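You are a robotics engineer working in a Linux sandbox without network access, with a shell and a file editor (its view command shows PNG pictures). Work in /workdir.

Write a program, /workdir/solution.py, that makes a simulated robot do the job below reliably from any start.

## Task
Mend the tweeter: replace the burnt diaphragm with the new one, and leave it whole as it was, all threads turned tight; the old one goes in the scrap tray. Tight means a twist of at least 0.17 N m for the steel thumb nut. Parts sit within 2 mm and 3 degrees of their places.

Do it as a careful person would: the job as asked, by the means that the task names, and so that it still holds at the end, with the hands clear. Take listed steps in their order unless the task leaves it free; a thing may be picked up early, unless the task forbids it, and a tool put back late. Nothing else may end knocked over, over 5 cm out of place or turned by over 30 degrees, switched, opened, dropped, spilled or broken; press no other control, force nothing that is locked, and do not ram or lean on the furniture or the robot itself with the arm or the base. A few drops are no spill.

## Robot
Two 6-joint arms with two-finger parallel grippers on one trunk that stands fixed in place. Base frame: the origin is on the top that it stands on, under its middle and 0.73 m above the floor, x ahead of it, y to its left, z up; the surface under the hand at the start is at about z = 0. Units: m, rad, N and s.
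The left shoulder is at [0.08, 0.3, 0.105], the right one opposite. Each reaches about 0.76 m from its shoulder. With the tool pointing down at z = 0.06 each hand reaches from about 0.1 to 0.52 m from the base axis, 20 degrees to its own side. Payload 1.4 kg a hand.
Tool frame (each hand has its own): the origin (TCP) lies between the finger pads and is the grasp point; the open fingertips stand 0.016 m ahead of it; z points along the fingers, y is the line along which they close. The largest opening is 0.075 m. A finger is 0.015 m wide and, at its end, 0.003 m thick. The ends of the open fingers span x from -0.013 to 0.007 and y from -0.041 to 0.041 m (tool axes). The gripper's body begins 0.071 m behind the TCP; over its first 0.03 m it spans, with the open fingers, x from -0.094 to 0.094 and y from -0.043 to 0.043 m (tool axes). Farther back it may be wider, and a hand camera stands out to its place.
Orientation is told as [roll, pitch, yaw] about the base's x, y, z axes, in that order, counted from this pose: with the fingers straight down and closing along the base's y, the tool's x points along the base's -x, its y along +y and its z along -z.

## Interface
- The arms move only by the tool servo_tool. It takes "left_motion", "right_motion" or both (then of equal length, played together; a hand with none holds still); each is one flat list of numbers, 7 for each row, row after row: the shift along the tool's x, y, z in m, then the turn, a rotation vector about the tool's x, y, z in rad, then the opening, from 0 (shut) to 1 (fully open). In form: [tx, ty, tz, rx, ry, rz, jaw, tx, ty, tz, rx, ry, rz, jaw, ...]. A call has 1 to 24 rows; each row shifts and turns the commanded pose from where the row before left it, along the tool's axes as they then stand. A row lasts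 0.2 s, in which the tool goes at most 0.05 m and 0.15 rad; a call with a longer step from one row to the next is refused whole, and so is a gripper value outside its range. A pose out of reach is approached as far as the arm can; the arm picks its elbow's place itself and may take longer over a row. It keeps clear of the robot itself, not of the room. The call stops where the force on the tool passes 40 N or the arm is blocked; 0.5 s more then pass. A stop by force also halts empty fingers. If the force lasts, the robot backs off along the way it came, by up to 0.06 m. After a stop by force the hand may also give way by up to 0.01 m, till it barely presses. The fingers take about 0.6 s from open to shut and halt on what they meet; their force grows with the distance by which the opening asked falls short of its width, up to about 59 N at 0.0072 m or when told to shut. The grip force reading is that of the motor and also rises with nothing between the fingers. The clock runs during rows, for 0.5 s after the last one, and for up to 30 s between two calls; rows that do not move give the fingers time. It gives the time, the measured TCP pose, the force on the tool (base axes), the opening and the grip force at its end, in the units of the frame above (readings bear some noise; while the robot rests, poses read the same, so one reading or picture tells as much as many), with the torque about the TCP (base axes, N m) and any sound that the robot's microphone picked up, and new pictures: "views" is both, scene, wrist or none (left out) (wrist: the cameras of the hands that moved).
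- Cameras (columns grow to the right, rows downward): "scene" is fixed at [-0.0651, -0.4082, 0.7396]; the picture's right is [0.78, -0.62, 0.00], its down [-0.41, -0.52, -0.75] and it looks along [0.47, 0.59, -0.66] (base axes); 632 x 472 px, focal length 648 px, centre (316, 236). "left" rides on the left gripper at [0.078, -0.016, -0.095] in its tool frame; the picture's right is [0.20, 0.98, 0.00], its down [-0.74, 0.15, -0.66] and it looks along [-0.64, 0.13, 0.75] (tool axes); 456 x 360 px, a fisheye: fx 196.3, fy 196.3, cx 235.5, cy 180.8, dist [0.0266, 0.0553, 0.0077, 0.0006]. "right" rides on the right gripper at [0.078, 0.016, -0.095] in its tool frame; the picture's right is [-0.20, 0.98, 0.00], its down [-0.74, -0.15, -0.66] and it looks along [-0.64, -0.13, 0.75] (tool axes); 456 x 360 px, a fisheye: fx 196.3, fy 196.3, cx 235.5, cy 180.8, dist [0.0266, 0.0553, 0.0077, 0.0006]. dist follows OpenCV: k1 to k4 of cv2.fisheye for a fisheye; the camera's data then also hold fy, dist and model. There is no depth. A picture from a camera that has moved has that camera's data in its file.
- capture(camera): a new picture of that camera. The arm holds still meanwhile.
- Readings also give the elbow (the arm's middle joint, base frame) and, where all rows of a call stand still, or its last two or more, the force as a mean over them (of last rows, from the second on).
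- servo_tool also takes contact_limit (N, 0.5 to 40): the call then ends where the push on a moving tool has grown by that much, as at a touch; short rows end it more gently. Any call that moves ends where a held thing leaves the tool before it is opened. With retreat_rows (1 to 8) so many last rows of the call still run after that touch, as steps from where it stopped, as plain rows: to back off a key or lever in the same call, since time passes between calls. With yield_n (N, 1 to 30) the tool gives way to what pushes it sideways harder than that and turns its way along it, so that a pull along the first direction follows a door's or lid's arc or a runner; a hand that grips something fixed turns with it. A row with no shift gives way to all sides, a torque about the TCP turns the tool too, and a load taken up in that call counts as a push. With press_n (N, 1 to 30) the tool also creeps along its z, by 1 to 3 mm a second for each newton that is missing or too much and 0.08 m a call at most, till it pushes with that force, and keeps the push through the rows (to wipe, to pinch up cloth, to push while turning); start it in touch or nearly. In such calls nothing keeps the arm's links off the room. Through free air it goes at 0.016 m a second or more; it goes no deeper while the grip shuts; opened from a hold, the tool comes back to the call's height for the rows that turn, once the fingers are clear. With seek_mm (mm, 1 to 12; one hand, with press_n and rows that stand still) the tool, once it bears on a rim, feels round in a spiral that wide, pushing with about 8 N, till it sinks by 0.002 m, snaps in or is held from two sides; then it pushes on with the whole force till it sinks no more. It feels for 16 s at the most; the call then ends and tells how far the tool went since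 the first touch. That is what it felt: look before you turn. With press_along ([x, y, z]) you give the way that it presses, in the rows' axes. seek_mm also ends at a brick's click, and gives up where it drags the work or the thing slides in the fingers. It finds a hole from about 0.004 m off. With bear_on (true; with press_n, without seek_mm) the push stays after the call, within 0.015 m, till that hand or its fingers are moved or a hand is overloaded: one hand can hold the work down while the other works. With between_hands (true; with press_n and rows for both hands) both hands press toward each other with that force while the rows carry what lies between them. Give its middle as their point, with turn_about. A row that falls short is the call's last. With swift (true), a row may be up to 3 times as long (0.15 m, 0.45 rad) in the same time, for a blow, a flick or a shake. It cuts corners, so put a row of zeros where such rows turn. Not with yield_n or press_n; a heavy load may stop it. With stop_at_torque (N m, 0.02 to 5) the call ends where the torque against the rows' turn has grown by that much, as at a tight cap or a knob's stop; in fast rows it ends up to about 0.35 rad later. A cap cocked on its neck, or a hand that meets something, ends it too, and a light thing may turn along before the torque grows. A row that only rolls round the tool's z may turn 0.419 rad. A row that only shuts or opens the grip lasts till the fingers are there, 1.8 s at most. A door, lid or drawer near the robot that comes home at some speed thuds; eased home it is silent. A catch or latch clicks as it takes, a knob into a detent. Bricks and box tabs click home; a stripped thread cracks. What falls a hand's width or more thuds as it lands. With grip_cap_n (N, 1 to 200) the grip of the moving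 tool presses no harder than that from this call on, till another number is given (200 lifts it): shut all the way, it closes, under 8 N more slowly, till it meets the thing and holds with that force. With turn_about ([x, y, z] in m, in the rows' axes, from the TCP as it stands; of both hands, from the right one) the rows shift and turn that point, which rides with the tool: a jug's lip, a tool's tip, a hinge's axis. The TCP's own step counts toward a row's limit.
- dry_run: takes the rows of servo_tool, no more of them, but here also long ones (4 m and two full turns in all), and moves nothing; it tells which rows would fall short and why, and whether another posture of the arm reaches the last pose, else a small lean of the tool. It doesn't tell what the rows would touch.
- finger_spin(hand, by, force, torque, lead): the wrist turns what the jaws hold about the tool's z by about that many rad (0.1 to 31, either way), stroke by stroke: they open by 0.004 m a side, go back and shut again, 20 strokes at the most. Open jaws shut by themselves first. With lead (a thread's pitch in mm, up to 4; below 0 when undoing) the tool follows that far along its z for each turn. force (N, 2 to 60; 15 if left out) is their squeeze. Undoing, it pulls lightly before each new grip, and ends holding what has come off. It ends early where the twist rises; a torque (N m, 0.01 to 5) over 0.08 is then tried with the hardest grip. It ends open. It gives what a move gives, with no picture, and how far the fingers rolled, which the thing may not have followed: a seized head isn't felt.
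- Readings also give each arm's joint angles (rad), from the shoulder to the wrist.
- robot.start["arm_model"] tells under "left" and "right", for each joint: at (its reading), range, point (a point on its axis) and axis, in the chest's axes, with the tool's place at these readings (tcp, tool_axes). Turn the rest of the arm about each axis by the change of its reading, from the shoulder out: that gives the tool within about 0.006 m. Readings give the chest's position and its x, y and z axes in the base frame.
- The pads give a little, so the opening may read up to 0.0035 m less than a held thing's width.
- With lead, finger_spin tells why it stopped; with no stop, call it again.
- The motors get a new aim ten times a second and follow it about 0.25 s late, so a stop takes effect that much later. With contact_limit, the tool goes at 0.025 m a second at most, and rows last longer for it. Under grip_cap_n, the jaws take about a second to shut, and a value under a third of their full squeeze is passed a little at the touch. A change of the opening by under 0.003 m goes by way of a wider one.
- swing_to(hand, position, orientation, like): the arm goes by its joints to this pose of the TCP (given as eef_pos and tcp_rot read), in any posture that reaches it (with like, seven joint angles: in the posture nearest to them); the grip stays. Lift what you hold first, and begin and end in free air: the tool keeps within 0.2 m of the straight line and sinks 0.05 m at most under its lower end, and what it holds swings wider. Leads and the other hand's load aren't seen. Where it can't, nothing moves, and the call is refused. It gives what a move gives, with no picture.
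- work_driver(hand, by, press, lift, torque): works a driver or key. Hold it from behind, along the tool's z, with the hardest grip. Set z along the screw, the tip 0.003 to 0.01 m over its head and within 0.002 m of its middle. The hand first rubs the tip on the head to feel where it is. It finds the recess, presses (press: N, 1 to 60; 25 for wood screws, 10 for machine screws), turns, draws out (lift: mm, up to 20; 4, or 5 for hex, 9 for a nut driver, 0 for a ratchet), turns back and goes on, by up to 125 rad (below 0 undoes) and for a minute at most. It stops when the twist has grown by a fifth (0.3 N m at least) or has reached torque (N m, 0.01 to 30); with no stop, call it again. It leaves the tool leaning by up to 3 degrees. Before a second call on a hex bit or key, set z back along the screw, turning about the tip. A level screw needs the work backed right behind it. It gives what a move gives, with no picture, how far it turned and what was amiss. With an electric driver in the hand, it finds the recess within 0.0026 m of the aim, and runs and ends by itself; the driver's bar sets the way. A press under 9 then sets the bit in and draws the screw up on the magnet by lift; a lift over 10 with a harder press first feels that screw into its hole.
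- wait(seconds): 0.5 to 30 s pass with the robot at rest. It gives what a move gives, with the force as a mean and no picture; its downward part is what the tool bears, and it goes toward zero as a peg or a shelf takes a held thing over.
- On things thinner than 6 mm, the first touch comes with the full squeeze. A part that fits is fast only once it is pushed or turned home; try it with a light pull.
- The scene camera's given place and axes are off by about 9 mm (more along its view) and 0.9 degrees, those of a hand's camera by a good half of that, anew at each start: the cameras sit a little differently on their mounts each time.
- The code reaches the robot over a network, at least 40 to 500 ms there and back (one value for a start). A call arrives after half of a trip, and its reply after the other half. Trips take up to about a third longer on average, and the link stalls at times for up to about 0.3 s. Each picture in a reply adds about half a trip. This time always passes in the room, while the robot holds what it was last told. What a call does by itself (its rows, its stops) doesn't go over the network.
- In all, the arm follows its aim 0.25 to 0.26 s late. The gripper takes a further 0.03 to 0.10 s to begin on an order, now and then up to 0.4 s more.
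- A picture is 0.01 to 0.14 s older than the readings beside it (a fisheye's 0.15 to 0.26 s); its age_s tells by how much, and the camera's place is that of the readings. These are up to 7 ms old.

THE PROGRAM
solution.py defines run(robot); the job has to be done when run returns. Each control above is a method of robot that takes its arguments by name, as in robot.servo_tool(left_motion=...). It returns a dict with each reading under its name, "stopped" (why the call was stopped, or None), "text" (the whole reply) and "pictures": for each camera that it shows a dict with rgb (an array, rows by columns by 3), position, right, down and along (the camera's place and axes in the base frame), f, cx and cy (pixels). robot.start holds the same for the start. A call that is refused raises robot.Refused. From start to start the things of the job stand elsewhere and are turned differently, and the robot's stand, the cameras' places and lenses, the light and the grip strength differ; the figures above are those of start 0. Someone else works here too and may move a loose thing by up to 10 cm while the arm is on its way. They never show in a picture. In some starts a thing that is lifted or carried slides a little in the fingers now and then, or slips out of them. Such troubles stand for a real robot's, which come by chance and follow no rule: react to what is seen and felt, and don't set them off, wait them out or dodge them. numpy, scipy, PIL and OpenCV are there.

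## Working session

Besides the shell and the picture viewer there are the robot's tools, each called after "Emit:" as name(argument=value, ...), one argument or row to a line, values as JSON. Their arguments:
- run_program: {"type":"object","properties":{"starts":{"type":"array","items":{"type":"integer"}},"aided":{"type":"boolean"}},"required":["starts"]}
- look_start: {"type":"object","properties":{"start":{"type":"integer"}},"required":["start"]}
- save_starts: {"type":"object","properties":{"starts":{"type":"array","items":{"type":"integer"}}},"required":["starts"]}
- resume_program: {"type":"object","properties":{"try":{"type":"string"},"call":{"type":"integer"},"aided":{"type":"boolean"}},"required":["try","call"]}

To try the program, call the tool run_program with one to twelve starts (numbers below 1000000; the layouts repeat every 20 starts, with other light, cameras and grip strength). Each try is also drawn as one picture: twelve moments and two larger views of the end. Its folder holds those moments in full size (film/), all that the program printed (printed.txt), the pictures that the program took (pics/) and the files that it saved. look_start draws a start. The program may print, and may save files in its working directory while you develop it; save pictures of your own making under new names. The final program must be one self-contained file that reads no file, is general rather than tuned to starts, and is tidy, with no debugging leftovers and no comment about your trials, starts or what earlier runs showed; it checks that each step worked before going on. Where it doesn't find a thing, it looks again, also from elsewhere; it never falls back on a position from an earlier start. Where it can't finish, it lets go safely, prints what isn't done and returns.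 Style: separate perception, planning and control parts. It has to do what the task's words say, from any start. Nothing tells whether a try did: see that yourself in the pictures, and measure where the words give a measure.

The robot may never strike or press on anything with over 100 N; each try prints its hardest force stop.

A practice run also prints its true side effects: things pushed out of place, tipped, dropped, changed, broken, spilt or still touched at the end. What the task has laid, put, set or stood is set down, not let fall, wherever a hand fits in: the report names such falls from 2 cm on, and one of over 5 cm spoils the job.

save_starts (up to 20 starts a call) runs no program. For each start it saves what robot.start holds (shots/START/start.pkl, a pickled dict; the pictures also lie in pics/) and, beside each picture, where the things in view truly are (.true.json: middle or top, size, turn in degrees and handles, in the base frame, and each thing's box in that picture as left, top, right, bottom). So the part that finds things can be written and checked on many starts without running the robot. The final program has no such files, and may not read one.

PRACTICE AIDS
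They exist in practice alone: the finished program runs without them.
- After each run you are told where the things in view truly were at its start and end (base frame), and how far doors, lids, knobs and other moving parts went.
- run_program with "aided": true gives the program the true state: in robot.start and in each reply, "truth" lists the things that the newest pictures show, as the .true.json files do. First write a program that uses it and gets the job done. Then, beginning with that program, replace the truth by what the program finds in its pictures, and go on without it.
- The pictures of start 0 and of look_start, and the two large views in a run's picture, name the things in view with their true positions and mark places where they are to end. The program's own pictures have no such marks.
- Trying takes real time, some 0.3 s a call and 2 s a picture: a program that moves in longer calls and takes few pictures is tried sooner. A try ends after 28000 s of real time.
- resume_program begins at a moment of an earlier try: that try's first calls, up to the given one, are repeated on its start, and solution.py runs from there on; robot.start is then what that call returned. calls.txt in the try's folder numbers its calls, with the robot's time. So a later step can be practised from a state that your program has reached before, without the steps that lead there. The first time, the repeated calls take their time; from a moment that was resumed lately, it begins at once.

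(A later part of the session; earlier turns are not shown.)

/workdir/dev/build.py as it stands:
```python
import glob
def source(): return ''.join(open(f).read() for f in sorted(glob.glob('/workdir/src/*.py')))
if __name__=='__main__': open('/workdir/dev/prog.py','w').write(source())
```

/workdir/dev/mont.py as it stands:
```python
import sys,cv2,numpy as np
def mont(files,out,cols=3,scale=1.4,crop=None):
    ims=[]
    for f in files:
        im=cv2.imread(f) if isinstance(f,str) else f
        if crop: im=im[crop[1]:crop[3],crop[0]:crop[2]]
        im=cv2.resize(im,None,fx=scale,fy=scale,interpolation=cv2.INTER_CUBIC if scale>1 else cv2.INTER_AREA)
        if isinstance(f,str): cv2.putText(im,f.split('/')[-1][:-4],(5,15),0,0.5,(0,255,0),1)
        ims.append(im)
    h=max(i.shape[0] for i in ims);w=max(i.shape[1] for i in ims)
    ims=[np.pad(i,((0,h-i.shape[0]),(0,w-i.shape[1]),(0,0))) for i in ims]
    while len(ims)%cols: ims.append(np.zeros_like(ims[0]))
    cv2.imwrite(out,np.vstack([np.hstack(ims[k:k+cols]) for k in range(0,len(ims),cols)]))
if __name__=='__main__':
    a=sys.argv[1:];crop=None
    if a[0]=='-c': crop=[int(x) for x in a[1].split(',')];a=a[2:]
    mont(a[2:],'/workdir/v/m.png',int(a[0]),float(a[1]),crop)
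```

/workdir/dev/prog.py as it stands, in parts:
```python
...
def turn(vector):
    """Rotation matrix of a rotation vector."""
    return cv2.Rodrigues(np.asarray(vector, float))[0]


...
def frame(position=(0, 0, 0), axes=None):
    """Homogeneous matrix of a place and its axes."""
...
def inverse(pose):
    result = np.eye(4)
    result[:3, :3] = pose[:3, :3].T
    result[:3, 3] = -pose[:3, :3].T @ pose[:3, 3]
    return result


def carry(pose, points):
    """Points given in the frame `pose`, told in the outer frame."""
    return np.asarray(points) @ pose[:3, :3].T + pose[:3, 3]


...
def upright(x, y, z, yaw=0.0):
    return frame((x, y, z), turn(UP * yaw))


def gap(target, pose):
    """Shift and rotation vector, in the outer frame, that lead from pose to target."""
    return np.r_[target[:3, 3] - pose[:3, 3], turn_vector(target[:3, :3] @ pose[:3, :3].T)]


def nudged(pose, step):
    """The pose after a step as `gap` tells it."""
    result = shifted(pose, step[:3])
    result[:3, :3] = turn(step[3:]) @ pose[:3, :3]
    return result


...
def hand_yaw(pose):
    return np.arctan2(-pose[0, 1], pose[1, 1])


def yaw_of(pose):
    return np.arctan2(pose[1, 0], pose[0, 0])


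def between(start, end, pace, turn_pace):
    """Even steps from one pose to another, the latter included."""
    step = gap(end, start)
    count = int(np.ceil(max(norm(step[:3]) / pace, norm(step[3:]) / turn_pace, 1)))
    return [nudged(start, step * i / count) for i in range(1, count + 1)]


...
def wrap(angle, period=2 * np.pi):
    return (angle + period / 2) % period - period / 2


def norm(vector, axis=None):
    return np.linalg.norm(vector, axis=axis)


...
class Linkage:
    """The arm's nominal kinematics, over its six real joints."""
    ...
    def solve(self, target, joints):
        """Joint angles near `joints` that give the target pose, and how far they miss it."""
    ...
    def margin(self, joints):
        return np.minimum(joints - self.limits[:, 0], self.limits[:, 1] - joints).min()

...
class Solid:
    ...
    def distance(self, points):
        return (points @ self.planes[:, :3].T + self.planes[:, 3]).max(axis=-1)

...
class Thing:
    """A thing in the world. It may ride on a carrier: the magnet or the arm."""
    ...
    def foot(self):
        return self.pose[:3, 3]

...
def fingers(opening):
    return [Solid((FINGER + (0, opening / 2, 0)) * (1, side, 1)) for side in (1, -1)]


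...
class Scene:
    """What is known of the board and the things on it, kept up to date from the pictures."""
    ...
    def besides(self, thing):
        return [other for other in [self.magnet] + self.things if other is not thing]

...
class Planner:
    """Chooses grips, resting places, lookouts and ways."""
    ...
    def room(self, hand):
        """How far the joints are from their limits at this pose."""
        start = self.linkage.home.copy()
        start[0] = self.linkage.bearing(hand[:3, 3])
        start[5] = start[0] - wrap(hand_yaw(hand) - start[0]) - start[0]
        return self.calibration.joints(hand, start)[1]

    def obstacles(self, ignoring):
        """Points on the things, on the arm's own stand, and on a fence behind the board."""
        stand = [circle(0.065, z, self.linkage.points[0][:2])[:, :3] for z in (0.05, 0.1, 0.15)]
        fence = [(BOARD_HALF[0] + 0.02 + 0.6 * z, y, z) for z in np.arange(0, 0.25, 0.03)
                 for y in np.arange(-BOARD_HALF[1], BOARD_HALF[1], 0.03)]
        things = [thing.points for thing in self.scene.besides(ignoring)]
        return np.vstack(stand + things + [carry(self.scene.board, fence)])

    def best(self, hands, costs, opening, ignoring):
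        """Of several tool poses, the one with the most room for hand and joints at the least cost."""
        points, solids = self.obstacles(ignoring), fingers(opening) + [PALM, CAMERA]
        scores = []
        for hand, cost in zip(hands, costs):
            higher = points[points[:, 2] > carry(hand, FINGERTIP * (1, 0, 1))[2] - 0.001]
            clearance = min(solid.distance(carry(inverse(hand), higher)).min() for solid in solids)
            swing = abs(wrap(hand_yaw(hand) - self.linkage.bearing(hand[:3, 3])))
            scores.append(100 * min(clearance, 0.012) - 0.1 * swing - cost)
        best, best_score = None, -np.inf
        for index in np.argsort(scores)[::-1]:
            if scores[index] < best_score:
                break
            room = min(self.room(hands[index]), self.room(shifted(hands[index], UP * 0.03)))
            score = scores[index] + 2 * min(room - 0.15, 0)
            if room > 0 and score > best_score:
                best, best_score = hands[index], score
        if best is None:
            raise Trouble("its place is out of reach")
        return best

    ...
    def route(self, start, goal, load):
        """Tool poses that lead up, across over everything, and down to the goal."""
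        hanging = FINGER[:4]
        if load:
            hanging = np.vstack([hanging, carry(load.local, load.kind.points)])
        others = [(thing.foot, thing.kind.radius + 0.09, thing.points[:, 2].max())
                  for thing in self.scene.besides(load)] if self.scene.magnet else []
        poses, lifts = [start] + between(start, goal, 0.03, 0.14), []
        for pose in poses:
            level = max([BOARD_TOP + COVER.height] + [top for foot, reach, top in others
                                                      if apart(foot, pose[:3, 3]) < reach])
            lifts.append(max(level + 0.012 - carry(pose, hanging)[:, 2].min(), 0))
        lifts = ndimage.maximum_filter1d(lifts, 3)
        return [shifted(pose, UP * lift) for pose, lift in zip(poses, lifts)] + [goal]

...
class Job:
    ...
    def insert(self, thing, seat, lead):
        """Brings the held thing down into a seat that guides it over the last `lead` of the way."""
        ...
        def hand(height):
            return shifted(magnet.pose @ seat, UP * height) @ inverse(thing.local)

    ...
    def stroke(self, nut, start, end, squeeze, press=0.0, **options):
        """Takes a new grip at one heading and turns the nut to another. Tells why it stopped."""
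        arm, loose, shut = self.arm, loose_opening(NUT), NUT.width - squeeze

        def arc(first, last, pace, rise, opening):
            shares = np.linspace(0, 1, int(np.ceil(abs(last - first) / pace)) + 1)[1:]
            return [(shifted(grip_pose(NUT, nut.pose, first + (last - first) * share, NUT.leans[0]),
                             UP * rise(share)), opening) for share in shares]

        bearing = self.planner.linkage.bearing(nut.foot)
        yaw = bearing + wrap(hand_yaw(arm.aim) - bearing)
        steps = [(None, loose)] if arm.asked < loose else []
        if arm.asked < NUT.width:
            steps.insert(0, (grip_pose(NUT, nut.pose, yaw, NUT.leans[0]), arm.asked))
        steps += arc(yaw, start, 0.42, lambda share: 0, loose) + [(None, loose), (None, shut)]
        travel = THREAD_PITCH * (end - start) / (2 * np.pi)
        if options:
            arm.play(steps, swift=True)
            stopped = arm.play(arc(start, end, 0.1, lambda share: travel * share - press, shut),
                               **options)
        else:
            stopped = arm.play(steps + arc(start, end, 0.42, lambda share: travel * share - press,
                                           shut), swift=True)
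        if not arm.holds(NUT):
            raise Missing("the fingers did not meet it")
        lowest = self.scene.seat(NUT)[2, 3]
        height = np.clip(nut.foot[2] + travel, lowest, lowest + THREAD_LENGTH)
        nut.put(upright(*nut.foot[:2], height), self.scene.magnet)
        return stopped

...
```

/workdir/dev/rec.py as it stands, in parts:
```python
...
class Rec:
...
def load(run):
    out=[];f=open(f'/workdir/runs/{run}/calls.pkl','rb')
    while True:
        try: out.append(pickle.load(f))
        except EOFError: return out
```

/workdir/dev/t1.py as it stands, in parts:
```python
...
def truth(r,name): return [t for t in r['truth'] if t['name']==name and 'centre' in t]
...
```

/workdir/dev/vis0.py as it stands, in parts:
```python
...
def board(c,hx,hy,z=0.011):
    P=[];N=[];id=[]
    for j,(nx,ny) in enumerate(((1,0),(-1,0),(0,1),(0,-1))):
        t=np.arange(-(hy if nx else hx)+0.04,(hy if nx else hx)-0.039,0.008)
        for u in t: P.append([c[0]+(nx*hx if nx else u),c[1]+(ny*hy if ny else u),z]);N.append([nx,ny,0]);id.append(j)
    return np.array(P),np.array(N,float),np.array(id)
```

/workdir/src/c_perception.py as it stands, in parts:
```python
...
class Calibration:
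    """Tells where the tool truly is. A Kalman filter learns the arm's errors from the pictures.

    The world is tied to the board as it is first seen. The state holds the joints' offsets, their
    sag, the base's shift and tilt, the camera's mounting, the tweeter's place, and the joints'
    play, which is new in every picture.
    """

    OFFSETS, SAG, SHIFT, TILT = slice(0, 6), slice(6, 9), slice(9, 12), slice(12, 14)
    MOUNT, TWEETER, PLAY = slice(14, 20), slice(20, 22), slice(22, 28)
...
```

```bash
cd /workdir; python3 - <<'E'
p='src/d_planning.py';s=open(p).read()
s=s.replace("        start[5] = start[0] - wrap(hand_yaw(hand) - start[0]) - start[0]\n","")
s=s.replace('''            swing = abs(wrap(hand_yaw(hand) - self.linkage.bearing(hand[:3, 3])))
            scores.append(100 * min(clearance, 0.012) - 0.1 * swing - cost)''','''            swing = abs(self.yaw(hand) - self.linkage.bearing(hand[:3, 3]))
            scores.append(100 * min(clearance, 0.012) - 0.1 * swing - cost)''')
s=s.replace('''    def obstacles(self''','''    def yaw(self, hand):
        """The hand's heading, counted so that it runs on evenly over the wrist's range."""
        bearing = self.linkage.bearing(hand[:3, 3])
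        return bearing + wrap(hand_yaw(hand) - bearing)

    def obstacles(self''')
s=s.replace('''        poses, lifts = [start] + between(start, goal, 0.03, 0.14), []
        for pose in poses:
''','''        turned = self.yaw(goal) - self.yaw(start)
        step = gap(nudged(goal, np.r_[0, 0, 0, 0, 0, -turned]), start)
        count = int(max(norm(step[:3]) / 0.03, (abs(turned) + norm(step[3:])) / 0.14)) + 1
        poses = [nudged(nudged(start, step * share), np.r_[0, 0, 0, 0, 0, turned * share])
                 for share in np.linspace(0, 1, count + 1)]
        lifts = []
        for pose in poses:
''')
s=s.replace('''                  for thing in self.scene.besides(load)] if self.scene.magnet else []''','''                  for thing in self.scene.besides(load)]''')
open(p,'w').write(s)
p='src/f_job.py';s=open(p).read()
s=s.replace('''        bearing = self.planner.linkage.bearing(nut.foot)
        yaw = bearing + wrap(hand_yaw(arm.aim) - bearing)
''','''        yaw = self.planner.yaw(arm.aim)
''')
open(p,'w').write(s)
E
cat > dev/wrap.py <<'E'
"""Development only: runs the built program with logging, and compares its beliefs with the truth."""
import sys,os,time,traceback,types,pickle
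import numpy as np
from rec import Rec
NAMES={'thumb nut':'steel thumb nut','damper cap':'yellow damper cap','magnet':'horn tweeter magnet'}
def f(a,k=1000,n=1): return ' '.join(f'{x*k:.{n}f}' for x in np.ravel(a))
def go(robot,source=None):
    P=types.ModuleType('prog');sys.modules['prog']=P;src=source or open('/workdir/dev/prog.py').read();open('prog_used.py','w').write(src);exec(compile(src,'prog_used.py','exec'),P.__dict__)
    r=Rec(robot);S=open('sum.txt','w',buffering=1);J=[None];clock=[0]
    def say(*a): print(*a,file=S);r.say('   >',*a)
    def W():
        s=J[0].scene;m=r.truth['horn tweeter magnet'][0]
        return P.upright(*s.magnet.foot[:2],0,P.yaw_of(s.board))@P.inverse(P.upright(*m['centre'][:2],0))
    def err(t,pose=None):
        T=r.truth.get(NAMES.get(t.kind.name,t.kind.name))
        if not T or 'horn tweeter magnet' not in r.truth: return ''
        pose=t.pose if pose is None else pose;w=W();c=P.carry(P.inverse(w),P.carry(pose,P.UP*t.kind.height/2));x=min(T,key=lambda x:np.linalg.norm(x['centre']-c))
        o=f"e[{f(c-x['centre'])}] z{x['foot_top_z'][0]*1000:.0f}"+(f" TILT{x['tilt']}" if x['tilt']>1 else '')
        if t.kind is P.COVER: o+=' dy%.1f'%np.degrees(P.wrap(P.yaw_of(P.inverse(w)@pose)-np.radians(x['yaw']+90),2*np.pi/3))
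        if t.kind is P.NUT and abs(x['foot_top_z'][0]-0.078)<0.006: o+=' yaw%.0f'%x['yaw']
        return o
    def after(cls,name,fn):
        old=getattr(cls,name)
        def new(self,*a,**k):
            res=old(self,*a,**k);fn(self,res,*a,**k);return res
        setattr(cls,name,new)
    def before(cls,name,fn):
        old=getattr(cls,name)
        def new(self,*a,**k):
            fn(self,*a,**k);return old(self,*a,**k)
        setattr(cls,name,new)
    after(P.Job,'__init__',lambda s,res,*a:J.__setitem__(0,s))
    def noted(s,res,reply): clock[0]=reply['clock']
    after(P.Arm,'note',noted)
    def played(s,res,*a,**k):
        z=s.pose[:3,2];r.say('     at',f(s.pose[:3,3]),'yaw %.2f'%P.hand_yaw(s.pose),'lag',f(P.gap(s.aim,s.pose)[:3]),err(s.load) if s.load else '')
        if res and 'torque' not in res: say(f'#{r.n} STOP',res[:150])
    after(P.Arm,'play',played)
    def looked(s,v,**k):
        r.say(f'     look #{r.n} b{v.board_support[0]}/{v.board_support[1]} t{v.tweeter_support[0]}/{v.tweeter_support[1]} tips{v.tips_seen}')
        if v.tweeter_support[1]>20 and v.tweeter_support[0]<0.6*v.tweeter_support[1] or v.board_support[1]>20 and v.board_support[0]<0.6*v.board_support[1]: say(f'#{r.n} WEAK b{v.board_support[0]}/{v.board_support[1]} t{v.tweeter_support[0]}/{v.tweeter_support[1]}')
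    after(P.Job,'look',looked)
    def sup(v): return '%d/%d+%d/%d'%getattr(v,'fit_support',(0,0,0,0))
    after(P.Scene,'locate',lambda s,res,v,t,*a,**k:say(f'#{r.n} loc',t.kind.name.split()[-1][:5],sup(v),'NONE '+err(t) if res is None else f"d[{f((res-t.pose)[:2,3])}] "+err(t,res)))
    after(P.Scene,'in_hand',lambda s,res,v,t,*a,**k:say(f'#{r.n} held',sup(v),'NONE '+err(t) if res is None else f"d[{f(P.gap(res,t.pose)[:3])}|{f(P.gap(res,t.pose)[3:],57.3)}] "+err(t,res)))
    def surveyed(s,res):
        c=s.scene.calibration;say('survey board',f(s.scene.board[:2,3]),f(P.yaw_of(s.scene.board),57.3),'studs',f(np.array(s.scene.stud_turns)-P.yaw_of(s.scene.board),57.3),'magnet',f(P.carry(P.inverse(s.scene.board),s.scene.magnet.foot)[:2]),'mount',f(c.state[c.MOUNT]))
    after(P.Job,'survey',surveyed)
    for name in ('take_out','scrap','put_in','screw_on'):
        before(P.Job,name,lambda s,t,*a,name=name:say(f'== #{r.n} t{clock[0]:.0f} {name} {t.kind.name} at',f(t.foot,1000,0)))
    after(P.Job,'take',lambda s,res,t:say(f'#{r.n} taken o{s.arm.opening} g{s.arm.grip_force} yaw%.2f'%P.hand_yaw(s.arm.pose),err(t)))
    after(P.Job,'press',lambda s,res,*a,**k:say(f'#{r.n} press',f(P.gap(s.arm.pose,a[0])[:3]),err(s.arm.load) if s.arm.load else ''))
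    after(P.Job,'insert',lambda s,res,t,*a,**k:say(f'#{r.n} inserted',err(t)))
    after(P.Job,'unscrew',lambda s,res,t:say(f'#{r.n} off g{s.arm.grip_force}',err(t)))
    def stroked(s,res,nut,*a,**k):
        (say if 'stop_at_torque' in k else r.say)(f'#{r.n} stroke g{s.arm.grip_force:.0f} T{s.arm.torque}',(res or '')[:18],err(nut))
    after(P.Job,'stroke',stroked)
    if hasattr(P.Job,'recover'): before(P.Job,'recover',lambda s,t,*a:say(f'!! #{r.n} RECOVER',*a,err(t)))
    t0=time.process_time()
    try: P.run(r)
    except Exception: say('CRASH',traceback.format_exc()[-700:])
    say(f'END #{r.n} t{clock[0]:.0f} cpu{time.process_time()-t0:.0f}')
E
cat > solution.py <<'E'
import sys; sys.path.insert(0,'/workdir/dev')
import wrap
def run(robot): wrap.go(robot)
E
python3 dev/build.py
cat > dev/fake.py <<'E'
"""Offline smoke test of planning and control: an ideal arm, and perception that always agrees."""
import sys,time;sys.path.insert(0,'/workdir/dev')
import prog as P,numpy as np
from rec import load
from scipy.spatial.transform import Rotation
S=load('009_start10')[0][2]
class R:
    start=S;Refused=ValueError;n=0;t=0
    def __init__(s):
        s.T=P.frame(S['left_eef_pos'],Rotation.from_euler('xyz',S['left_tcp_rot']).as_matrix()@P.TOOL_DOWN);s.L=P.Linkage(S,'left');s.q=s.L.home
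    def capture(s,camera): s.n+=1;return S
    def servo_tool(s,left_motion=None,right_motion=None,**k):
        s.n+=1
        if right_motion: return S
        for row in np.reshape(left_motion,(-1,7)):
            assert P.norm(row[:3])<0.05 and P.norm(row[3:6])<(0.45 if k.get('swift') else 0.15) and 0<=row[6]<=1
            s.T=s.T@P.frame(row[:3],P.turn(row[3:6]));s.q,m=s.L.solve(s.T,s.q);s.t+=0.2
            if m>1e-4 or s.L.margin(s.q)<0.035: print('   limit',s.n,s.T[:3,3].round(3),round(m,4),s.q.round(2))
        q=np.zeros(7);q[s.L.used]=s.q;s.t+=0.7
        return {'left_eef_pos':s.T[:3,3].copy(),'left_tcp_rot':Rotation.from_matrix(s.T[:3,:3]@P.TOOL_DOWN).as_euler('xyz'),'left_joint angles':q,'left_opening':row[6]*0.075+0.003,'left_grip_force':20,'left_ft_torque':[0,0,0.4],'stopped':None,'text':''}
r=R();D=[float(x) for x in sys.argv[1:]] or [0.337,0.199,0.387,-0.145,1.57]
def fb(s,v,j): s.board=P.upright(0.357,0.065,0.011);return True
def ft(s,v,j): s.magnet=P.Thing(P.MAGNET,P.upright(0.367,0.065,0.011));s.stud_turns=[0]*3;return True
P.Scene.find_board=fb;P.Scene.find_tweeter=ft;P.Scene.observe=lambda *a,**k:None;P.Scene.find_studs=lambda *a:None
P.Scene.locate=lambda s,v,t,*a:t.pose;P.Scene.in_hand=lambda s,v,t,*a:t.pose
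P.Scene.search=lambda s,v,k,i:P.upright(*D[:2],0.011) if k is P.NEW else P.upright(*D[2:4],0.011,D[4])
ob=P.Planner.best
def best(s,hands,costs,o,ig):
    t=time.time();h=ob(s,hands,costs,o,ig);pts=s.obstacles(ig);hi=pts[pts[:,2]>P.carry(h,P.FINGERTIP*(1,0,1))[2]-0.001]
    print(ig.kind.name,h[:3,3].round(3),'yaw %.2f lean %.2f clear %.1f room %.2f %.2fs'%(P.hand_yaw(h),np.arccos(-h[2,2]),1000*min(x.distance(P.carry(P.inverse(h),hi)).min() for x in P.fingers(o)+[P.PALM,P.CAMERA]),s.room(h),time.time()-t));return h
P.Planner.best=best
t=time.time();P.run(r);print(r.n,r.t,time.time()-t)
E
python3 dev/fake.py 2>&1 | tail -50
```

```text
   limit 2 [0.407 0.297 0.148] 0.0 [0.01 0.47 1.15 1.51 1.57 0.01]
thumb nut [ 0.296 -0.029  0.032] yaw -1.31 lean 0.22 clear 12.8 room 0.61 0.04s
   limit 40 [0.427 0.052 0.138] 0.0 [0.58 0.64 0.9  1.51 1.79 1.54]
   limit 40 [0.412 0.051 0.138] 0.0 [0.6  0.62 0.93 1.51 1.79 1.42]
   limit 40 [0.398 0.051 0.138] 0.0 [0.62 0.6  0.96 1.51 1.78 1.31]
thumb nut [0.255 0.11  0.032] yaw -0.52 lean 0.22 clear 14.3 room 0.76 0.06s
   limit 64 [0.348 0.098 0.138] 0.0 [0.59 0.31 1.39 1.51 1.78 1.95]
thumb nut [0.256 0.021 0.032] yaw -1.05 lean 0.22 clear 16.0 room 0.73 0.06s
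   limit 89 [0.351 0.02  0.128] 0.0 [0.75 0.51 1.15 1.51 1.78 1.84]
   limit 89 [0.339 0.026 0.128] 0.0 [0.76 0.48 1.19 1.5  1.79 1.72]
rear cover [0.363 0.065 0.094] yaw -0.00 lean 0.25 clear 10.5 room 0.42 0.05s
rear cover [0.435 0.292 0.058] yaw 0.00 lean 0.25 clear 64.0 room 0.63 0.04s
damper cap [0.364 0.065 0.078] yaw -0.00 lean 0.12 clear 8.0 room 0.34 0.06s
damper cap [0.449 0.175 0.03 ] yaw -0.26 lean 0.12 clear 12.9 room 0.47 0.03s
burnt diaphragm [0.363 0.065 0.066] yaw -0.00 lean 0.15 clear 5.4 room 0.41 0.07s
burnt diaphragm [ 0.381 -0.142  0.036] yaw -0.52 lean 0.45 clear 11.0 room 0.53 0.65s
burnt diaphragm [ 0.381 -0.142  0.036] yaw -0.52 lean 0.45 clear 11.0 room 0.53 0.83s
new diaphragm [0.334 0.2   0.03 ] yaw -0.26 lean 0.10 clear 19.0 room 0.64 0.12s
   limit 143 [ 0.379 -0.139  0.08 ] 0.0006 [0.97 1.07 0.4  1.29 1.76 0.4 ]
new diaphragm [0.364 0.065 0.066] yaw 0.00 lean 0.10 clear 7.1 room 0.36 0.04s
damper cap [0.449 0.175 0.03 ] yaw -0.26 lean 0.12 clear 12.9 room 0.47 0.08s
damper cap [0.364 0.065 0.078] yaw 0.00 lean 0.12 clear 8.0 room 0.34 0.04s
rear cover [0.435 0.292 0.058] yaw -0.00 lean 0.25 clear 64.0 room 0.63 0.05s
rear cover [0.363 0.065 0.094] yaw -0.00 lean 0.25 clear 10.5 room 0.42 0.03s
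thumb nut [ 0.296 -0.029  0.032] yaw -1.31 lean 0.22 clear 15.3 room 0.61 0.08s
thumb nut [0.408 0.066 0.102] yaw -0.52 lean 0.22 clear 14.7 room 0.33 0.04s
thumb nut [0.255 0.11  0.032] yaw -0.52 lean 0.22 clear 14.3 room 0.77 0.09s
thumb nut [0.344 0.104 0.102] yaw -0.79 lean 0.22 clear 12.6 room 0.45 0.04s
thumb nut [0.256 0.021 0.032] yaw -1.05 lean 0.22 clear 16.0 room 0.73 0.09s
thumb nut [0.346 0.03  0.102] yaw -1.57 lean 0.22 clear 14.6 room 0.31 0.05s
302 612.2000000000024 29.44813823699951
```

Emit:
run_program(
  starts=[0,10,14,18],
  aided=true,
)

```text
start 0: the program ran to its end; ended at 527 s after 266 calls; force stops 0; side effects: hd cover is still touched; picture: runs/010_start0/film.png
truly, at the start (base frame, m): new diaphragm middle [0.337, 0.199, 0.02], turned 57.0 degrees; rear cover middle [0.367, 0.065, 0.069], turned -90.0 degrees; steel thumb nut middle [0.41, 0.065, 0.089], turned -90.0 degrees; steel thumb nut middle [0.346, 0.102, 0.089], turned -90.0 degrees; steel thumb nut middle [0.346, 0.028, 0.089], turned -90.0 degrees; scrap tray top [0.387, -0.145, 0.015], turned -90.0 degrees; scrap tray middle [0.387, -0.145, 0.023], turned -90.0 degrees; horn tweeter magnet middle [0.367, 0.065, 0.049], turned -90.0 degrees; repair board middle [0.357, 0.065, 0.006], turned -90.0 degrees; tweeter leaflet middle [0.643, 0.049, 0.133], turned -91.0 degrees; flight case left latch middle [0.488, -0.617, -0.015], turned to 0.0 degrees (shut 0.0, open 70.0); cable reeler crank middle [0.306, 0.68, 0.312], turned to 0.0 degrees (shut 0.0, open 360.0)
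truly, at the end (base frame, m): new diaphragm middle [0.366, 0.064, 0.056], turned 72.0 degrees; rear cover middle [0.37, 0.063, 0.085], turned -90.0 degrees; steel thumb nut middle [0.265, 0.133, 0.024], turned -118.0 degrees; steel thumb nut middle [0.258, 0.02, 0.024], turned 104.0 degrees; steel thumb nut middle [0.425, 0.169, 0.024], turned 0.0 degrees; burnt diaphragm middle [0.397, -0.15, 0.024], turned -178.0 degrees; scrap tray top [0.384, -0.142, 0.015], turned -88.0 degrees; horn tweeter magnet middle [0.367, 0.065, 0.049], turned -90.0 degrees; repair board middle [0.357, 0.065, 0.006], turned -90.0 degrees; scrap tray middle [0.384, -0.142, 0.023], turned -88.0 degrees; tweeter leaflet middle [0.643, 0.049, 0.133], turned -91.0 degrees; flight case left latch middle [0.488, -0.617, -0.015], turned to 0.0 degrees (shut 0.0, open 70.0)
truly, parts that move: flight case left latch turns from 0 (shut) to 70 (open) degrees: 0 at the start, 0 to 0 on the way, 0 at the end; cable reeler crank turns from 0 (shut) to 360 (open) degrees: 0 at the start, 0 to 0 on the way, 0 at the end

start 10: the program ran to its end; ended at 374 s after 179 calls; force stops 1, the hardest at 40 N; side effects: none; picture: runs/010_start10/film.png
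truly, at the start (base frame, m): new diaphragm middle [0.432, 0.174, 0.02], turned 45.0 degrees; rear cover middle [0.367, 0.065, 0.069], turned -90.0 degrees; steel thumb nut middle [0.41, 0.065, 0.089], turned -90.0 degrees; steel thumb nut middle [0.346, 0.102, 0.089], turned -90.0 degrees; steel thumb nut middle [0.346, 0.028, 0.089], turned -90.0 degrees; scrap tray top [0.36, -0.068, 0.015], turned -173.0 degrees; horn tweeter magnet middle [0.367, 0.065, 0.049], turned -90.0 degrees; scrap tray middle [0.36, -0.068, 0.023], turned -173.0 degrees; repair board middle [0.357, 0.065, 0.006], turned -90.0 degrees; tweeter leaflet middle [0.638, 0.132, 0.133], turned -91.0 degrees; flight case left latch middle [0.488, -0.617, -0.015], turned to 0.0 degrees (shut 0.0, open 70.0); cable reeler crank middle [0.306, 0.68, 0.312], turned to 0.0 degrees (shut 0.0, open 360.0)
truly, at the end (base frame, m): new diaphragm middle [0.432, 0.174, 0.02], turned 45.0 degrees; yellow damper cap middle [0.241, 0.203, 0.017], turned -135.0 degrees; rear cover middle [0.338, 0.271, 0.033], turned -90.0 degrees; steel thumb nut middle [0.306, 0.171, 0.024], turned 90.0 degrees; steel thumb nut middle [0.259, 0.017, 0.024], turned 72.0 degrees; steel thumb nut middle [0.247, 0.078, 0.024], turned -136.0 degrees; burnt diaphragm middle [0.36, -0.068, 0.024], turned -165.0 degrees; scrap tray top [0.36, -0.068, 0.015], turned -173.0 degrees; scrap tray middle [0.36, -0.068, 0.023], turned -173.0 degrees; horn tweeter magnet middle [0.367, 0.065, 0.049], turned -90.0 degrees; repair board middle [0.357, 0.065, 0.006], turned -90.0 degrees; tweeter leaflet middle [0.638, 0.132, 0.133], turned -91.0 degrees; flight case left latch middle [0.488, -0.617, -0.015], turned to 0.0 degrees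 (shut 0.0, open 70.0)
truly, parts that move: flight case left latch turns from 0 (shut) to 70 (open) degrees: 0 at the start, 0 to 0 on the way, 0 at the end; cable reeler crank turns from 0 (shut) to 360 (open) degrees: 0 at the start, 0 to 0 on the way, 0 at the end

start 14: the program ran to its end; ended at 434 s after 202 calls; force stops 0; side effects: hd diaphragm is still touched; picture: runs/010_start14/film.png
truly, at the start (base frame, m): new diaphragm middle [0.448, 0.276, 0.02], turned -44.0 degrees; rear cover middle [0.367, 0.065, 0.069], turned -90.0 degrees; steel thumb nut middle [0.41, 0.065, 0.089], turned -90.0 degrees; steel thumb nut middle [0.346, 0.102, 0.089], turned -90.0 degrees; steel thumb nut middle [0.346, 0.028, 0.089], turned -90.0 degrees; scrap tray top [0.387, -0.145, 0.015], turned -90.0 degrees; scrap tray middle [0.387, -0.145, 0.023], turned -90.0 degrees; horn tweeter magnet middle [0.367, 0.065, 0.049], turned -90.0 degrees; repair board middle [0.357, 0.065, 0.006], turned -90.0 degrees; tweeter leaflet middle [0.653, 0.097, 0.133], turned -85.0 degrees; flight case left latch middle [0.488, -0.617, -0.015], turned to 0.0 degrees (shut 0.0, open 70.0)
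truly, at the end (base frame, m): new diaphragm middle [0.367, 0.064, 0.056], turned -45.0 degrees; yellow damper cap middle [0.463, 0.164, 0.017], turned -105.0 degrees; rear cover middle [0.319, 0.223, 0.033], turned -105.0 degrees; steel thumb nut middle [0.265, 0.13, 0.024], turned -103.0 degrees; steel thumb nut middle [0.297, -0.031, 0.024], turned 149.0 degrees; steel thumb nut middle [0.256, 0.019, 0.024], turned -119.0 degrees; burnt diaphragm middle [0.402, -0.136, 0.024], turned -149.0 degrees; scrap tray top [0.388, -0.145, 0.015], turned -90.0 degrees; horn tweeter magnet middle [0.367, 0.065, 0.049], turned -90.0 degrees; repair board middle [0.357, 0.065, 0.006], turned -90.0 degrees; scrap tray middle [0.388, -0.145, 0.023], turned -90.0 degrees; tweeter leaflet middle [0.653, 0.097, 0.133], turned -85.0 degrees; flight case left latch middle [0.488, -0.617, -0.015], turned to 0.0 degrees (shut 0.0, open 70.0)
truly, parts that move: flight case left latch turns from 0 (shut) to 70 (open) degrees: 0 at the start, 0 to 0 on the way, 0 at the end

start 18: the program ran to its end; ended at 375 s after 165 calls; force stops 0; side effects: hd burnt is still touched; picture: runs/010_start18/film.png
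truly, at the start (base frame, m): new diaphragm middle [0.248, 0.304, 0.02], turned -129.0 degrees; rear cover middle [0.317, 0.065, 0.069], turned -90.0 degrees; steel thumb nut middle [0.36, 0.065, 0.089], turned -90.0 degrees; steel thumb nut middle [0.296, 0.102, 0.089], turned -90.0 degrees; steel thumb nut middle [0.296, 0.028, 0.089], turned -90.0 degrees; scrap tray top [0.337, -0.145, 0.015], turned -90.0 degrees; scrap tray middle [0.337, -0.145, 0.023], turned -90.0 degrees; horn tweeter magnet middle [0.317, 0.065, 0.049], turned -90.0 degrees; repair board middle [0.307, 0.065, 0.006], turned -90.0 degrees; tweeter leaflet middle [0.596, 0.036, 0.133], turned -91.0 degrees; flight case left latch middle [0.438, -0.617, -0.015], turned to 0.0 degrees (shut 0.0, open 70.0)
truly, at the end (base frame, m): new diaphragm middle [0.248, 0.304, 0.02], turned -128.0 degrees; yellow damper cap middle [0.202, 0.133, 0.017], turned -135.0 degrees; rear cover middle [0.358, 0.222, 0.033], turned -105.0 degrees; steel thumb nut middle [0.427, 0.109, 0.024], turned -92.0 degrees; steel thumb nut middle [0.246, -0.031, 0.024], turned -104.0 degrees; steel thumb nut middle [0.208, 0.021, 0.024], turned -54.0 degrees; burnt diaphragm middle [0.353, -0.155, 0.067], turned 179.0 degrees; scrap tray top [0.337, -0.145, 0.015], turned -90.0 degrees; scrap tray middle [0.337, -0.145, 0.023], turned -90.0 degrees; horn tweeter magnet middle [0.317, 0.065, 0.049], turned -90.0 degrees; repair board middle [0.307, 0.065, 0.006], turned -90.0 degrees; tweeter leaflet middle [0.596, 0.036, 0.133], turned -91.0 degrees; flight case left latch middle [0.438, -0.617, -0.015], turned to 0.0 degrees (shut 0.0, open 70.0)
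truly, parts that move: flight case left latch turns from 0 (shut) to 70 (open) degrees: 0 at the start, 0 to 0 on the way, 0 at the end
```

```bash
cd /workdir; cat runs/010_start0/sum.txt | cut -c1-150
```

```text
survey board 380.4 51.5 0.9 studs -0.0 0.5 -0.1 -0.2 -0.2 -0.2 magnet 9.4 0.8 mount 5.8 -4.3 -8.8 1.3 4.6 -0.3
#18 loc diaph 46/46+0/0 d[0.8 -0.4] e[0.3 -0.3 -0.1] z11
#21 loc tray 20/30+0/0 d[-0.5 16.4] e[12.3 9.5 -0.0] z11
== #21 t38 take_out thumb nut at 433 53 76
#48 off g23.3 e[-0.4 0.4 -0.7] z95
#50 held 0/0+1/1 d[-0.1 -0.1 -1.4|0.0 -0.1 0.0] e[1.7 -2.4 -0.6] z29
#51 press -1.0 1.6 2.0 e[1.2 -3.0 -0.6] z14
#54 loc nut 0/0+1/1 d[-1.4 1.3] e[-0.2 -1.7 -0.6] z11
== #54 t134 take_out thumb nut at 368 90 76
#76 off g22.1 e[0.6 -0.1 -0.4] z93
#79 held 0/0+1/1 d[0.1 -0.0 0.5|-0.0 0.0 0.0] e[-0.5 -1.2 -1.5] z31
#80 press 0.5 0.6 0.1 e[-0.4 -1.0 -0.5] z12
#83 loc nut 0/0+1/1 d[0.0 1.5] e[0.7 0.6 -0.6] z11
== #83 t223 take_out thumb nut at 369 15 76
#111 off g23.4 e[-0.2 -0.2 -0.2] z95
#113 held 0/0+1/1 d[1.2 -0.6 -0.4|0.5 1.4 -0.0] e[0.8 -0.6 -0.6] z30
#114 press -1.0 0.3 -0.5 e[1.1 -0.3 -1.1] z11
#117 loc nut 0/0+1/1 d[-1.2 -0.0] e[-0.3 -0.2 -0.6] z11
== #117 t321 take_out rear cover at 390 53 47
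#135 taken o0.029 g46.2 yaw0.01 e[-0.1 0.8 0.4] z71 dy-0.2
#137 held 56/74+0/0 d[0.4 -0.3 0.3|-0.1 -0.6 0.0] e[0.1 0.4 0.9] z30 dy0.2
#138 press -0.2 -0.1 0.6 e[0.6 1.4 0.6] z11 dy-0.1
#141 loc cover 66/80+2/2 d[-0.1 -0.7] e[0.4 0.8 0.2] z11 dy-0.2
== #141 t352 take_out damper cap at 390 52 59
#153 taken o0.0544 g22.6 yaw0.02 e[-0.6 0.8 -0.8] z74
#155 WEAK b94/107 t26/46
#155 held 31/32+0/0 d[0.3 -0.8 0.6|-0.2 -0.4 -0.0] e[1.0 0.8 -0.5] z31
#156 press 0.4 -0.2 1.3 e[0.8 0.7 0.1] z12
#159 WEAK b91/103 t23/43
#159 loc cap 52/52+0/0 d[-0.6 -0.6] e[1.1 0.2 -0.2] z11
== #159 t377 scrap burnt diaphragm at 390 52 47
#174 taken o0.0551 g17.4 yaw0.01 e[0.4 0.8 -0.1] z58
#177 loc tray 21/31+0/0 d[0.8 0.4] e[12.8 9.3 -0.0] z11
#179 press 0.6 -3.7 2.1 e[-7.4 8.2 -17.7] z30 TILT16
== #182 t411 put_in new diaphragm at 358 186 11
#184 loc diaph 47/47+0/0 d[0.5 0.4] e[0.5 0.4 -0.1] z11
#186 loc diaph 46/47+0/0 d[0.1 0.0] e[0.6 0.5 -0.2] z11
#188 loc diaph 52/53+0/0 d[0.2 -0.0] e[0.7 0.5 -0.3] z11
#191 loc diaph 36/36+0/0 d[0.0 0.8] e[0.7 0.3 -0.3] z11
#192 taken o0.054 g11.6 yaw-0.24 e[1.0 0.9 -0.2] z19
#194 held 20/36+0/0 d[-0.3 0.2 -0.6|0.1 0.3 -0.0] e[0.2 0.0 -0.8] z106
#196 held 23/38+0/0 d[0.9 0.1 -0.5|0.0 -0.5 -0.0] e[0.1 0.1 -1.3] z96
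#201 held 26/38+0/0 d[0.4 0.2 -0.0|0.0 -1.0 0.0] e[0.7 -0.2 -1.4] z57
#204 press 0.5 -0.1 1.1 e[1.5 0.9 -1.9] z50
#204 inserted e[1.5 0.9 -1.9] z50
#207 loc diaph 42/46+0/0 d[-1.0 -0.8] e[-0.0 0.2 -0.2] z47
== #207 t444 put_in damper cap at 262 228 11
#209 loc cap 53/53+0/0 d[-0.1 0.4] e[0.7 0.6 -0.1] z11
#211 WEAK b86/99 t23/43
#211 loc cap 52/52+0/0 d[0.0 -0.2] e[0.7 0.4 -0.1] z11
#214 WEAK b78/89 t20/34
#214 loc cap 49/49+0/0 d[0.2 -0.3] e[0.9 0.1 -0.2] z11
#216 WEAK b79/90 t15/37
#216 loc cap 32/32+0/0 d[-0.2 -0.5] e[0.7 0.6 -0.2] z11
#217 taken o0.0547 g23.1 yaw-0.25 e[0.5 0.6 0.2] z21
#219 held 32/32+0/0 d[0.0 0.0 -0.2|-0.1 -0.4 -0.0] e[-0.9 -0.2 -0.9] z104
#222 held 32/32+0/0 d[-0.1 -0.2 0.1|-0.0 0.5 0.0] e[-0.3 0.1 -0.6] z96
#226 held 32/32+0/0 d[0.4 0.1 -0.6|-0.1 -0.4 -0.0] e[0.5 -0.2 -1.0] z67
#231 press 0.5 -0.4 1.0 e[0.4 0.6 -2.2] z61
#231 inserted e[0.4 0.6 -2.2] z61
#234 loc cap 52/52+0/0 d[-0.6 -0.5] e[0.4 0.5 -0.3] z59
== #234 t478 put_in rear cover at 459 279 11
#236 loc cover 66/81+2/2 d[0.1 0.1] e[0.1 1.0 0.1] z11 dy-0.2
#238 loc cover 65/79+2/2 d[0.1 0.2] e[0.2 1.2 -0.0] z11 dy-0.3
#244 loc cover 61/74+2/2 d[-0.0 -0.1] e[0.1 1.0 0.1] z11 dy-0.3
#247 loc cover 63/74+2/2 d[0.1 0.3] e[0.2 1.3 0.1] z11 dy-0.4
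#248 taken o0.0292 g46.8 yaw0.02 e[0.4 1.2 0.5] z15 dy-0.3
#250 held 33/55+2/2 d[-0.1 -0.0 0.3|-0.2 0.0 0.1] e[-0.4 0.2 0.4] z99 dy-0.2
#253 held 29/51+2/2 d[0.1 -0.1 -0.1|-0.1 0.1 -0.0] e[-0.5 -0.3 0.7] z97 dy0.3
#258 held 32/46+2/2 d[-0.6 0.0 -0.0|0.1 0.5 0.1] e[0.2 0.5 -0.2] z67 dy-0.1
#262 press 2.0 -0.5 14.6 e[0.9 0.8 -1.2] z62 dy0.7
CRASH ^^^^^^^^^^^^^^^^^
  File "prog_used.py", line 1378, in attempt
    step(thing, *arguments)
    ~~~~^^^^^^^^^^^^^^^^^^^
  File "/workdir/dev/wrap.py", line 30, in new
    fn(self,*a,**k);return old(self,*a,**k)
                           ~~~^^^^^^^^^^^^^
  File "prog_used.py", line 1357, in put_in
    self.insert(thing, seat, {NEW: POLE_HEIGHT, CAP: 0.006, COVER: 0.016}[kind])
    ~~~~~~~~~~~^^^^^^^^^^^^^^^^^^^^^^^^^^^^^^^^^^^^^^^^^^^^^^^^^^^^^^^^^^^^^^^^^
  File "/workdir/dev/wrap.py", line 25, in new
    res=old(self,*a,**k);fn(self,res,*a,**k);return res
  File "prog_used.py", line 1257, in insert
    raise Trouble("it does not go into its seat")
prog.Trouble: it does not go into its seat

END #266 t527 cpu43
```

```bash
cd /workdir; for k in 10 14 18; do echo "--- $k"; head -1 runs/010_start$k/sum.txt | cut -c1-200; grep -n "WEAK\|STOP" runs/010_start$k/sum.txt | head -8| cut -c1-200; tail -24 runs/010_start$k/sum.txt | grep -v "^  File\|^    " | cut -c1-150; done
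```

```text
--- 10
survey board 357.4 52.3 -2.2 studs -0.1 0.1 0.3 -0.2 -0.6 -0.1 magnet 9.2 1.0 mount 7.2 -4.5 -7.9 -6.7 -9.4 -18.2
6:#54 WEAK b59/68 t18/32
9:#58 WEAK b76/77 t16/31
18:#113 WEAK b73/73 t31/69
21:#117 WEAK b73/79 t28/70
30:#154 WEAK b116/116 t18/37
33:#158 WEAK b111/111 t17/34
40:#179 STOP stopped in row 4 (left hand): the force on the tool passed its limit at 40 N (the readings are from after the stop); the commanded pose is now the mea
#158 WEAK b111/111 t17/34
#158 loc cap 51/51+0/0 d[0.3 -0.1] e[0.6 0.3 -0.1] z11
== #158 t347 scrap burnt diaphragm at 367 53 47
#171 taken o0.0551 g19.9 yaw-0.04 e[0.3 -0.2 -0.6] z59
#173 loc tray 39/42+0/0 d[-2.1 0.7] e[-0.5 0.3 -0.1] z11
#175 press 0.8 0.7 0.1 e[0.6 0.9 0.4] z15
== #178 t372 put_in new diaphragm at 436 159 11
#179 STOP stopped in row 4 (left hand): the force on the tool passed its limit at 40 N (the readings are from after the stop); the commanded pose is n
CRASH new
prog.Trouble: the arm was stopped on its way

END #179 t374 cpu30
--- 14
survey board 351.3 61.7 1.9 studs -0.2 0.3 0.1 -0.1 -0.4 -0.2 -0.9 0.6 0.3 magnet 9.2 0.8 mount -3.8 6.5 0.6 -3.4 2.8 -14.1
12:#55 WEAK b87/107 t3/25
16:#78 WEAK b56/57 t22/39
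19:#82 WEAK b60/60 t19/40
23:#108 WEAK b55/61 t20/94
26:#112 WEAK b51/61 t29/92
#183 loc diaph 49/51+0/0 d[0.1 0.3] e[0.2 0.1 -0.1] z11
#187 loc diaph 34/38+0/0 d[0.1 -0.8] e[0.3 1.4 -0.2] z11
#188 taken o0.0539 g14.0 yaw0.03 e[-0.1 0.6 0.3] z19
#190 held 15/35+0/0 NONE e[-0.7 -0.1 5.2] z99 TILT4
#195 held 14/35+0/0 NONE e[-0.2 -0.3 4.8] z89 TILT4
#197 held 20/41+0/0 NONE e[-0.4 -0.2 4.8] z48 TILT4
#198 press -1.2 -0.3 3.9 e[-0.1 0.7 4.0] z47
CRASH ^^^^^^^^^^^^^^^^^
prog.Trouble: it does not go into its seat

END #202 t434 cpu36
--- 18
survey board 313.7 58.9 5.2 studs -0.2 0.0 0.2 -0.4 -0.4 0.0 -1.3 1.3 0.2 magnet 9.1 0.9 mount 4.5 2.3 -5.0 -5.9 1.6 1.4
11:#82 WEAK b56/57 t20/35
14:#86 WEAK b65/73 t19/33
18:#109 WEAK b61/64 t25/91
21:#113 WEAK b57/61 t29/86
#162 taken o0.0552 g21.0 yaw0.10 e[0.1 -0.9 -0.2] z57
#164 loc tray 12/34+0/0 NONE e[12.6 -11.6 0.0] z11
#165 loc tray 20/38+0/0 d[-11.4 13.9] e[-12.7 11.4 -0.0] z11
CRASH Traceback (most recent call last):
prog.Trouble: the tray is not where it was

END #165 t374 cpu36
```

```bash
cd /workdir; sed -n '/^#250 \|look #250/,$p' runs/010_start0/log.txt | grep -v "^  File\|^    [a-z~^]" | sed 's/ servo  t[0-9.]* w[0-9]*//' | cut -c1-130 | head -42; echo; sed -n '/^#172 /,$p' runs/010_start10/log.txt | sed 's/ servo  t[0-9.]* w[0-9]*//' | cut -c1-400 | head -16
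```

```text
     look #250 b76/77 t45/46 tips0
   > #250 held 33/55+2/2 d[-0.1 -0.0 0.3|-0.2 0.0 0.1] e[-0.4 0.2 0.4] z99 dy-0.2
#251 o0.0292 g46.9 F[1.8, -0.9, -1.3] T[-0.04, 0.02, -0.02]  
     at 387.6 52.8 140.2 yaw 0.02 lag -0.1 -2.1 6.4 e[-0.3 -0.1 -0.0] z92 dy0.1
#252 o0.0292 g46.7 F[2.3, -2.1, -0.7] T[-0.02, 0.02, 0.0]  
     at 386.8 52.3 144.0 yaw 0.02 lag -0.2 -2.3 5.6 e[-0.8 -0.9 0.8] z97 dy0.1
     look #253 b75/76 t47/47 tips0
   > #253 held 29/51+2/2 d[0.1 -0.1 -0.1|-0.1 0.1 -0.0] e[-0.5 -0.3 0.7] z97 dy0.3
#254 o0.0292 g46.5 F[1.3, -1.3, -1.5] T[-0.02, 0.04, -0.02]  
     at 385.1 52.0 112.7 yaw 0.02 lag 1.1 -2.2 6.1 e[-0.2 -0.1 0.4] z65 dy-0.2
#255 o0.0292 g46.7 F[2.6, -3.1, -0.7] T[-0.02, 0.04, 0.0]  
     at 385.9 52.0 114.4 yaw 0.01 lag 1.6 -2.0 5.0 e[0.7 -0.2 0.2] z67 dy-0.2
#256 o0.0292 g46.7 F[-2.5, 0.9, -3.6] T[-0.01, -0.04, 0.01]  
     at 385.9 52.2 114.5 yaw 0.02 lag 2.0 -2.1 4.0 e[0.6 0.0 0.2] z67 dy-0.1
#257 o0.0292 g46.3 F[-1.6, 2.3, -3.3] T[-0.01, 0.03, 0.0]  
     at 386.1 52.0 114.1 yaw 0.02 lag 2.2 -2.0 3.4 e[0.8 0.8 -0.2] z67 dy-0.1
     look #258 b78/79 t40/42 tips0
   > #258 held 32/46+2/2 d[-0.6 0.0 -0.0|0.1 0.5 0.1] e[0.2 0.5 -0.2] z67 dy-0.1
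#259 o0.0292 g47.1 F[-0.2, 0.6, -1.3] T[0.05, 0.01, 0.0]  
     at 385.9 51.6 113.8 yaw 0.02 lag 2.8 -1.4 2.9 e[0.3 0.5 -0.4] z67 dy-0.1
#260 o0.0292 g46.3 F[-1.5, 1.9, -2.3] T[0.01, 0.0, 0.03]  
     at 386.2 51.9 113.9 yaw 0.02 lag 3.1 -1.3 2.3 e[0.5 0.8 -0.3] z67 dy-0.0
#261 o0.0292 g46.2 F[-1.1, 0.0, -2.9] T[-0.03, -0.07, 0.02]  
     at 386.3 52.2 113.7 yaw 0.02 lag 3.2 -1.4 2.0 e[0.6 1.1 -0.5] z67 dy-0.0
#262 o0.0292 g46.6 F[1.2, -1.5, 8.1] T[0.38, 0.29, 0.04]  
     at 388.6 51.7 108.9 yaw 0.01 lag 1.2 -0.9 -17.6 e[0.9 0.8 -1.2] z62 dy0.7
   > #262 press 2.0 -0.5 14.6 e[0.9 0.8 -1.2] z62 dy0.7
#263 o0.0292 g46.6 F[-2.4, 1.3, 5.5] T[0.2, 0.06, 0.01]  
     at 388.7 51.7 108.7 yaw 0.01 lag 1.1 -0.9 -17.4 e[1.1 0.8 -1.4] z62 dy0.6
#264 o0.0292 g46.8 F[0.5, -0.4, 6.4] T[0.33, 0.21, 0.02]  
     at 388.7 51.4 108.8 yaw 0.01 lag 1.1 -0.6 -17.6 e[1.0 0.5 -1.3] z62 dy0.5
#265 o0.0292 g46.7 F[0.3, 0.6, 7.2] T[0.34, 0.16, 0.01]  
     at 389.4 51.4 108.2 yaw 0.01 lag 0.4 -0.6 -16.9 e[1.8 0.6 -1.9] z63 dy0.5
#266 o0.0292 g46.9 F[0.4, -1.2, 8.5] T[0.36, 0.24, 0.01]  
     at 389.8 50.9 108.1 yaw 0.01 lag -0.0 -0.1 -16.8 e[1.3 0.1 -2.0] z63 dy-0.6
   > CRASH ^^^^^^^^^^^^^^^^^
                           ~~~^^^^^^^^^^^^^
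prog.Trouble: it does not go into its seat

   > END #266 t527 cpu43

#172 o0.0551 g20.1 F[3.7, -3.7, 1.1] T[0.03, 0.01, 0.0]  
     at 352.1 -75.6 75.7 yaw -1.09 lag 2.3 -0.7 8.1 e[-0.3 0.3 -0.5] z54 TILT5
     look #173 b76/76 t43/46 tips0
   > #173 loc tray 39/42+0/0 d[-2.1 0.7] e[-0.5 0.3 -0.1] z11
#174 o0.0551 g20.1 F[8.2, -8.4, 3.7] T[0.06, 0.06, 0.07]  
     at 354.5 -77.0 76.8 yaw -1.35 lag 1.4 0.2 2.1 e[-0.1 1.2 0.4] z55
#175 o0.0551 g20.3 F[3.0, -4.0, 3.4] T[0.08, 0.11, 0.03]  
     at 354.4 -75.4 35.8 yaw -1.35 lag 0.7 -0.5 -1.1 e[0.6 0.9 0.4] z15
   > #175 press 0.8 0.7 0.1 e[0.6 0.9 0.4] z15
#176 o0.0679 g0.1 F[-0.4, 1.2, 0.2] T[0.02, -0.04, 0.02]  
     at 354.0 -75.5 34.4 yaw -1.35 lag 1.1 -0.4 0.3 
#177 o0.0679 g0.1 F[-1.6, 2.1, -1.3] T[-0.05, 0.0, 0.0]  
     at 353.3 -74.3 59.1 yaw -1.35 lag 1.8 -1.6 2.6 
     look #178 b68/69 t34/38 tips0
   > == #178 t372 put_in new diaphragm at 436 159 11
#179 o0.0679 g0.0 F[-7.3, 7.2, -2.1] T[-0.07, -0.06, 0.05] stopped in row 4 (left hand): the force on the tool passed its limit at 40 N (the readings are from after the stop); the commanded pose is now the measured one stops so far: 1, the hardest at 40 N | stopped in row 4 (left hand): the force on the tool passed its limit at 40 N (the readings are from after the stop); the commanded pose is now
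```

```bash
cd /workdir; cat > dev/pics.py <<'E'
"""pics.py run:n,n run:n ... [box=..] [cols=..]"""
import sys;sys.path.insert(0,'/workdir/dev')
import cv2,numpy as np
from rec import load
from mont import mont
box=(0,0,456,360);cols=4;o=[];W=1500
for a in sys.argv[1:]:
    if a.startswith('box='): box=[int(x) for x in a[4:].split(',')]
    if a.startswith('cols='): cols=int(a[5:])
    if a.startswith('w='): W=int(a[2:])
for a in sys.argv[1:]:
    if '=' in a: continue
    run,ns=a.split(':');L=load(run.replace('.','_start'))
    for n in ns.split(','):
        im=list(L[int(n)][2]['pictures'].values())[0]['rgb'][box[1]:box[3],box[0]:box[2],::-1].astype(float);k=W//cols/im.shape[1]
        im=cv2.resize((255*(im/255)**0.8).astype(np.uint8),None,fx=k,fy=k,interpolation=cv2.INTER_CUBIC);cv2.putText(im,run+':'+n,(5,15),0,0.5,(0,255,0),1);o.append(im)
mont(o,'/workdir/v/m.png',cols,1.0)
E
python3 dev/pics.py 010.14:55,108,190,197 010.0:155,258 010.10:178,173 box=60,0,420,290
```

```text
(no output)
```

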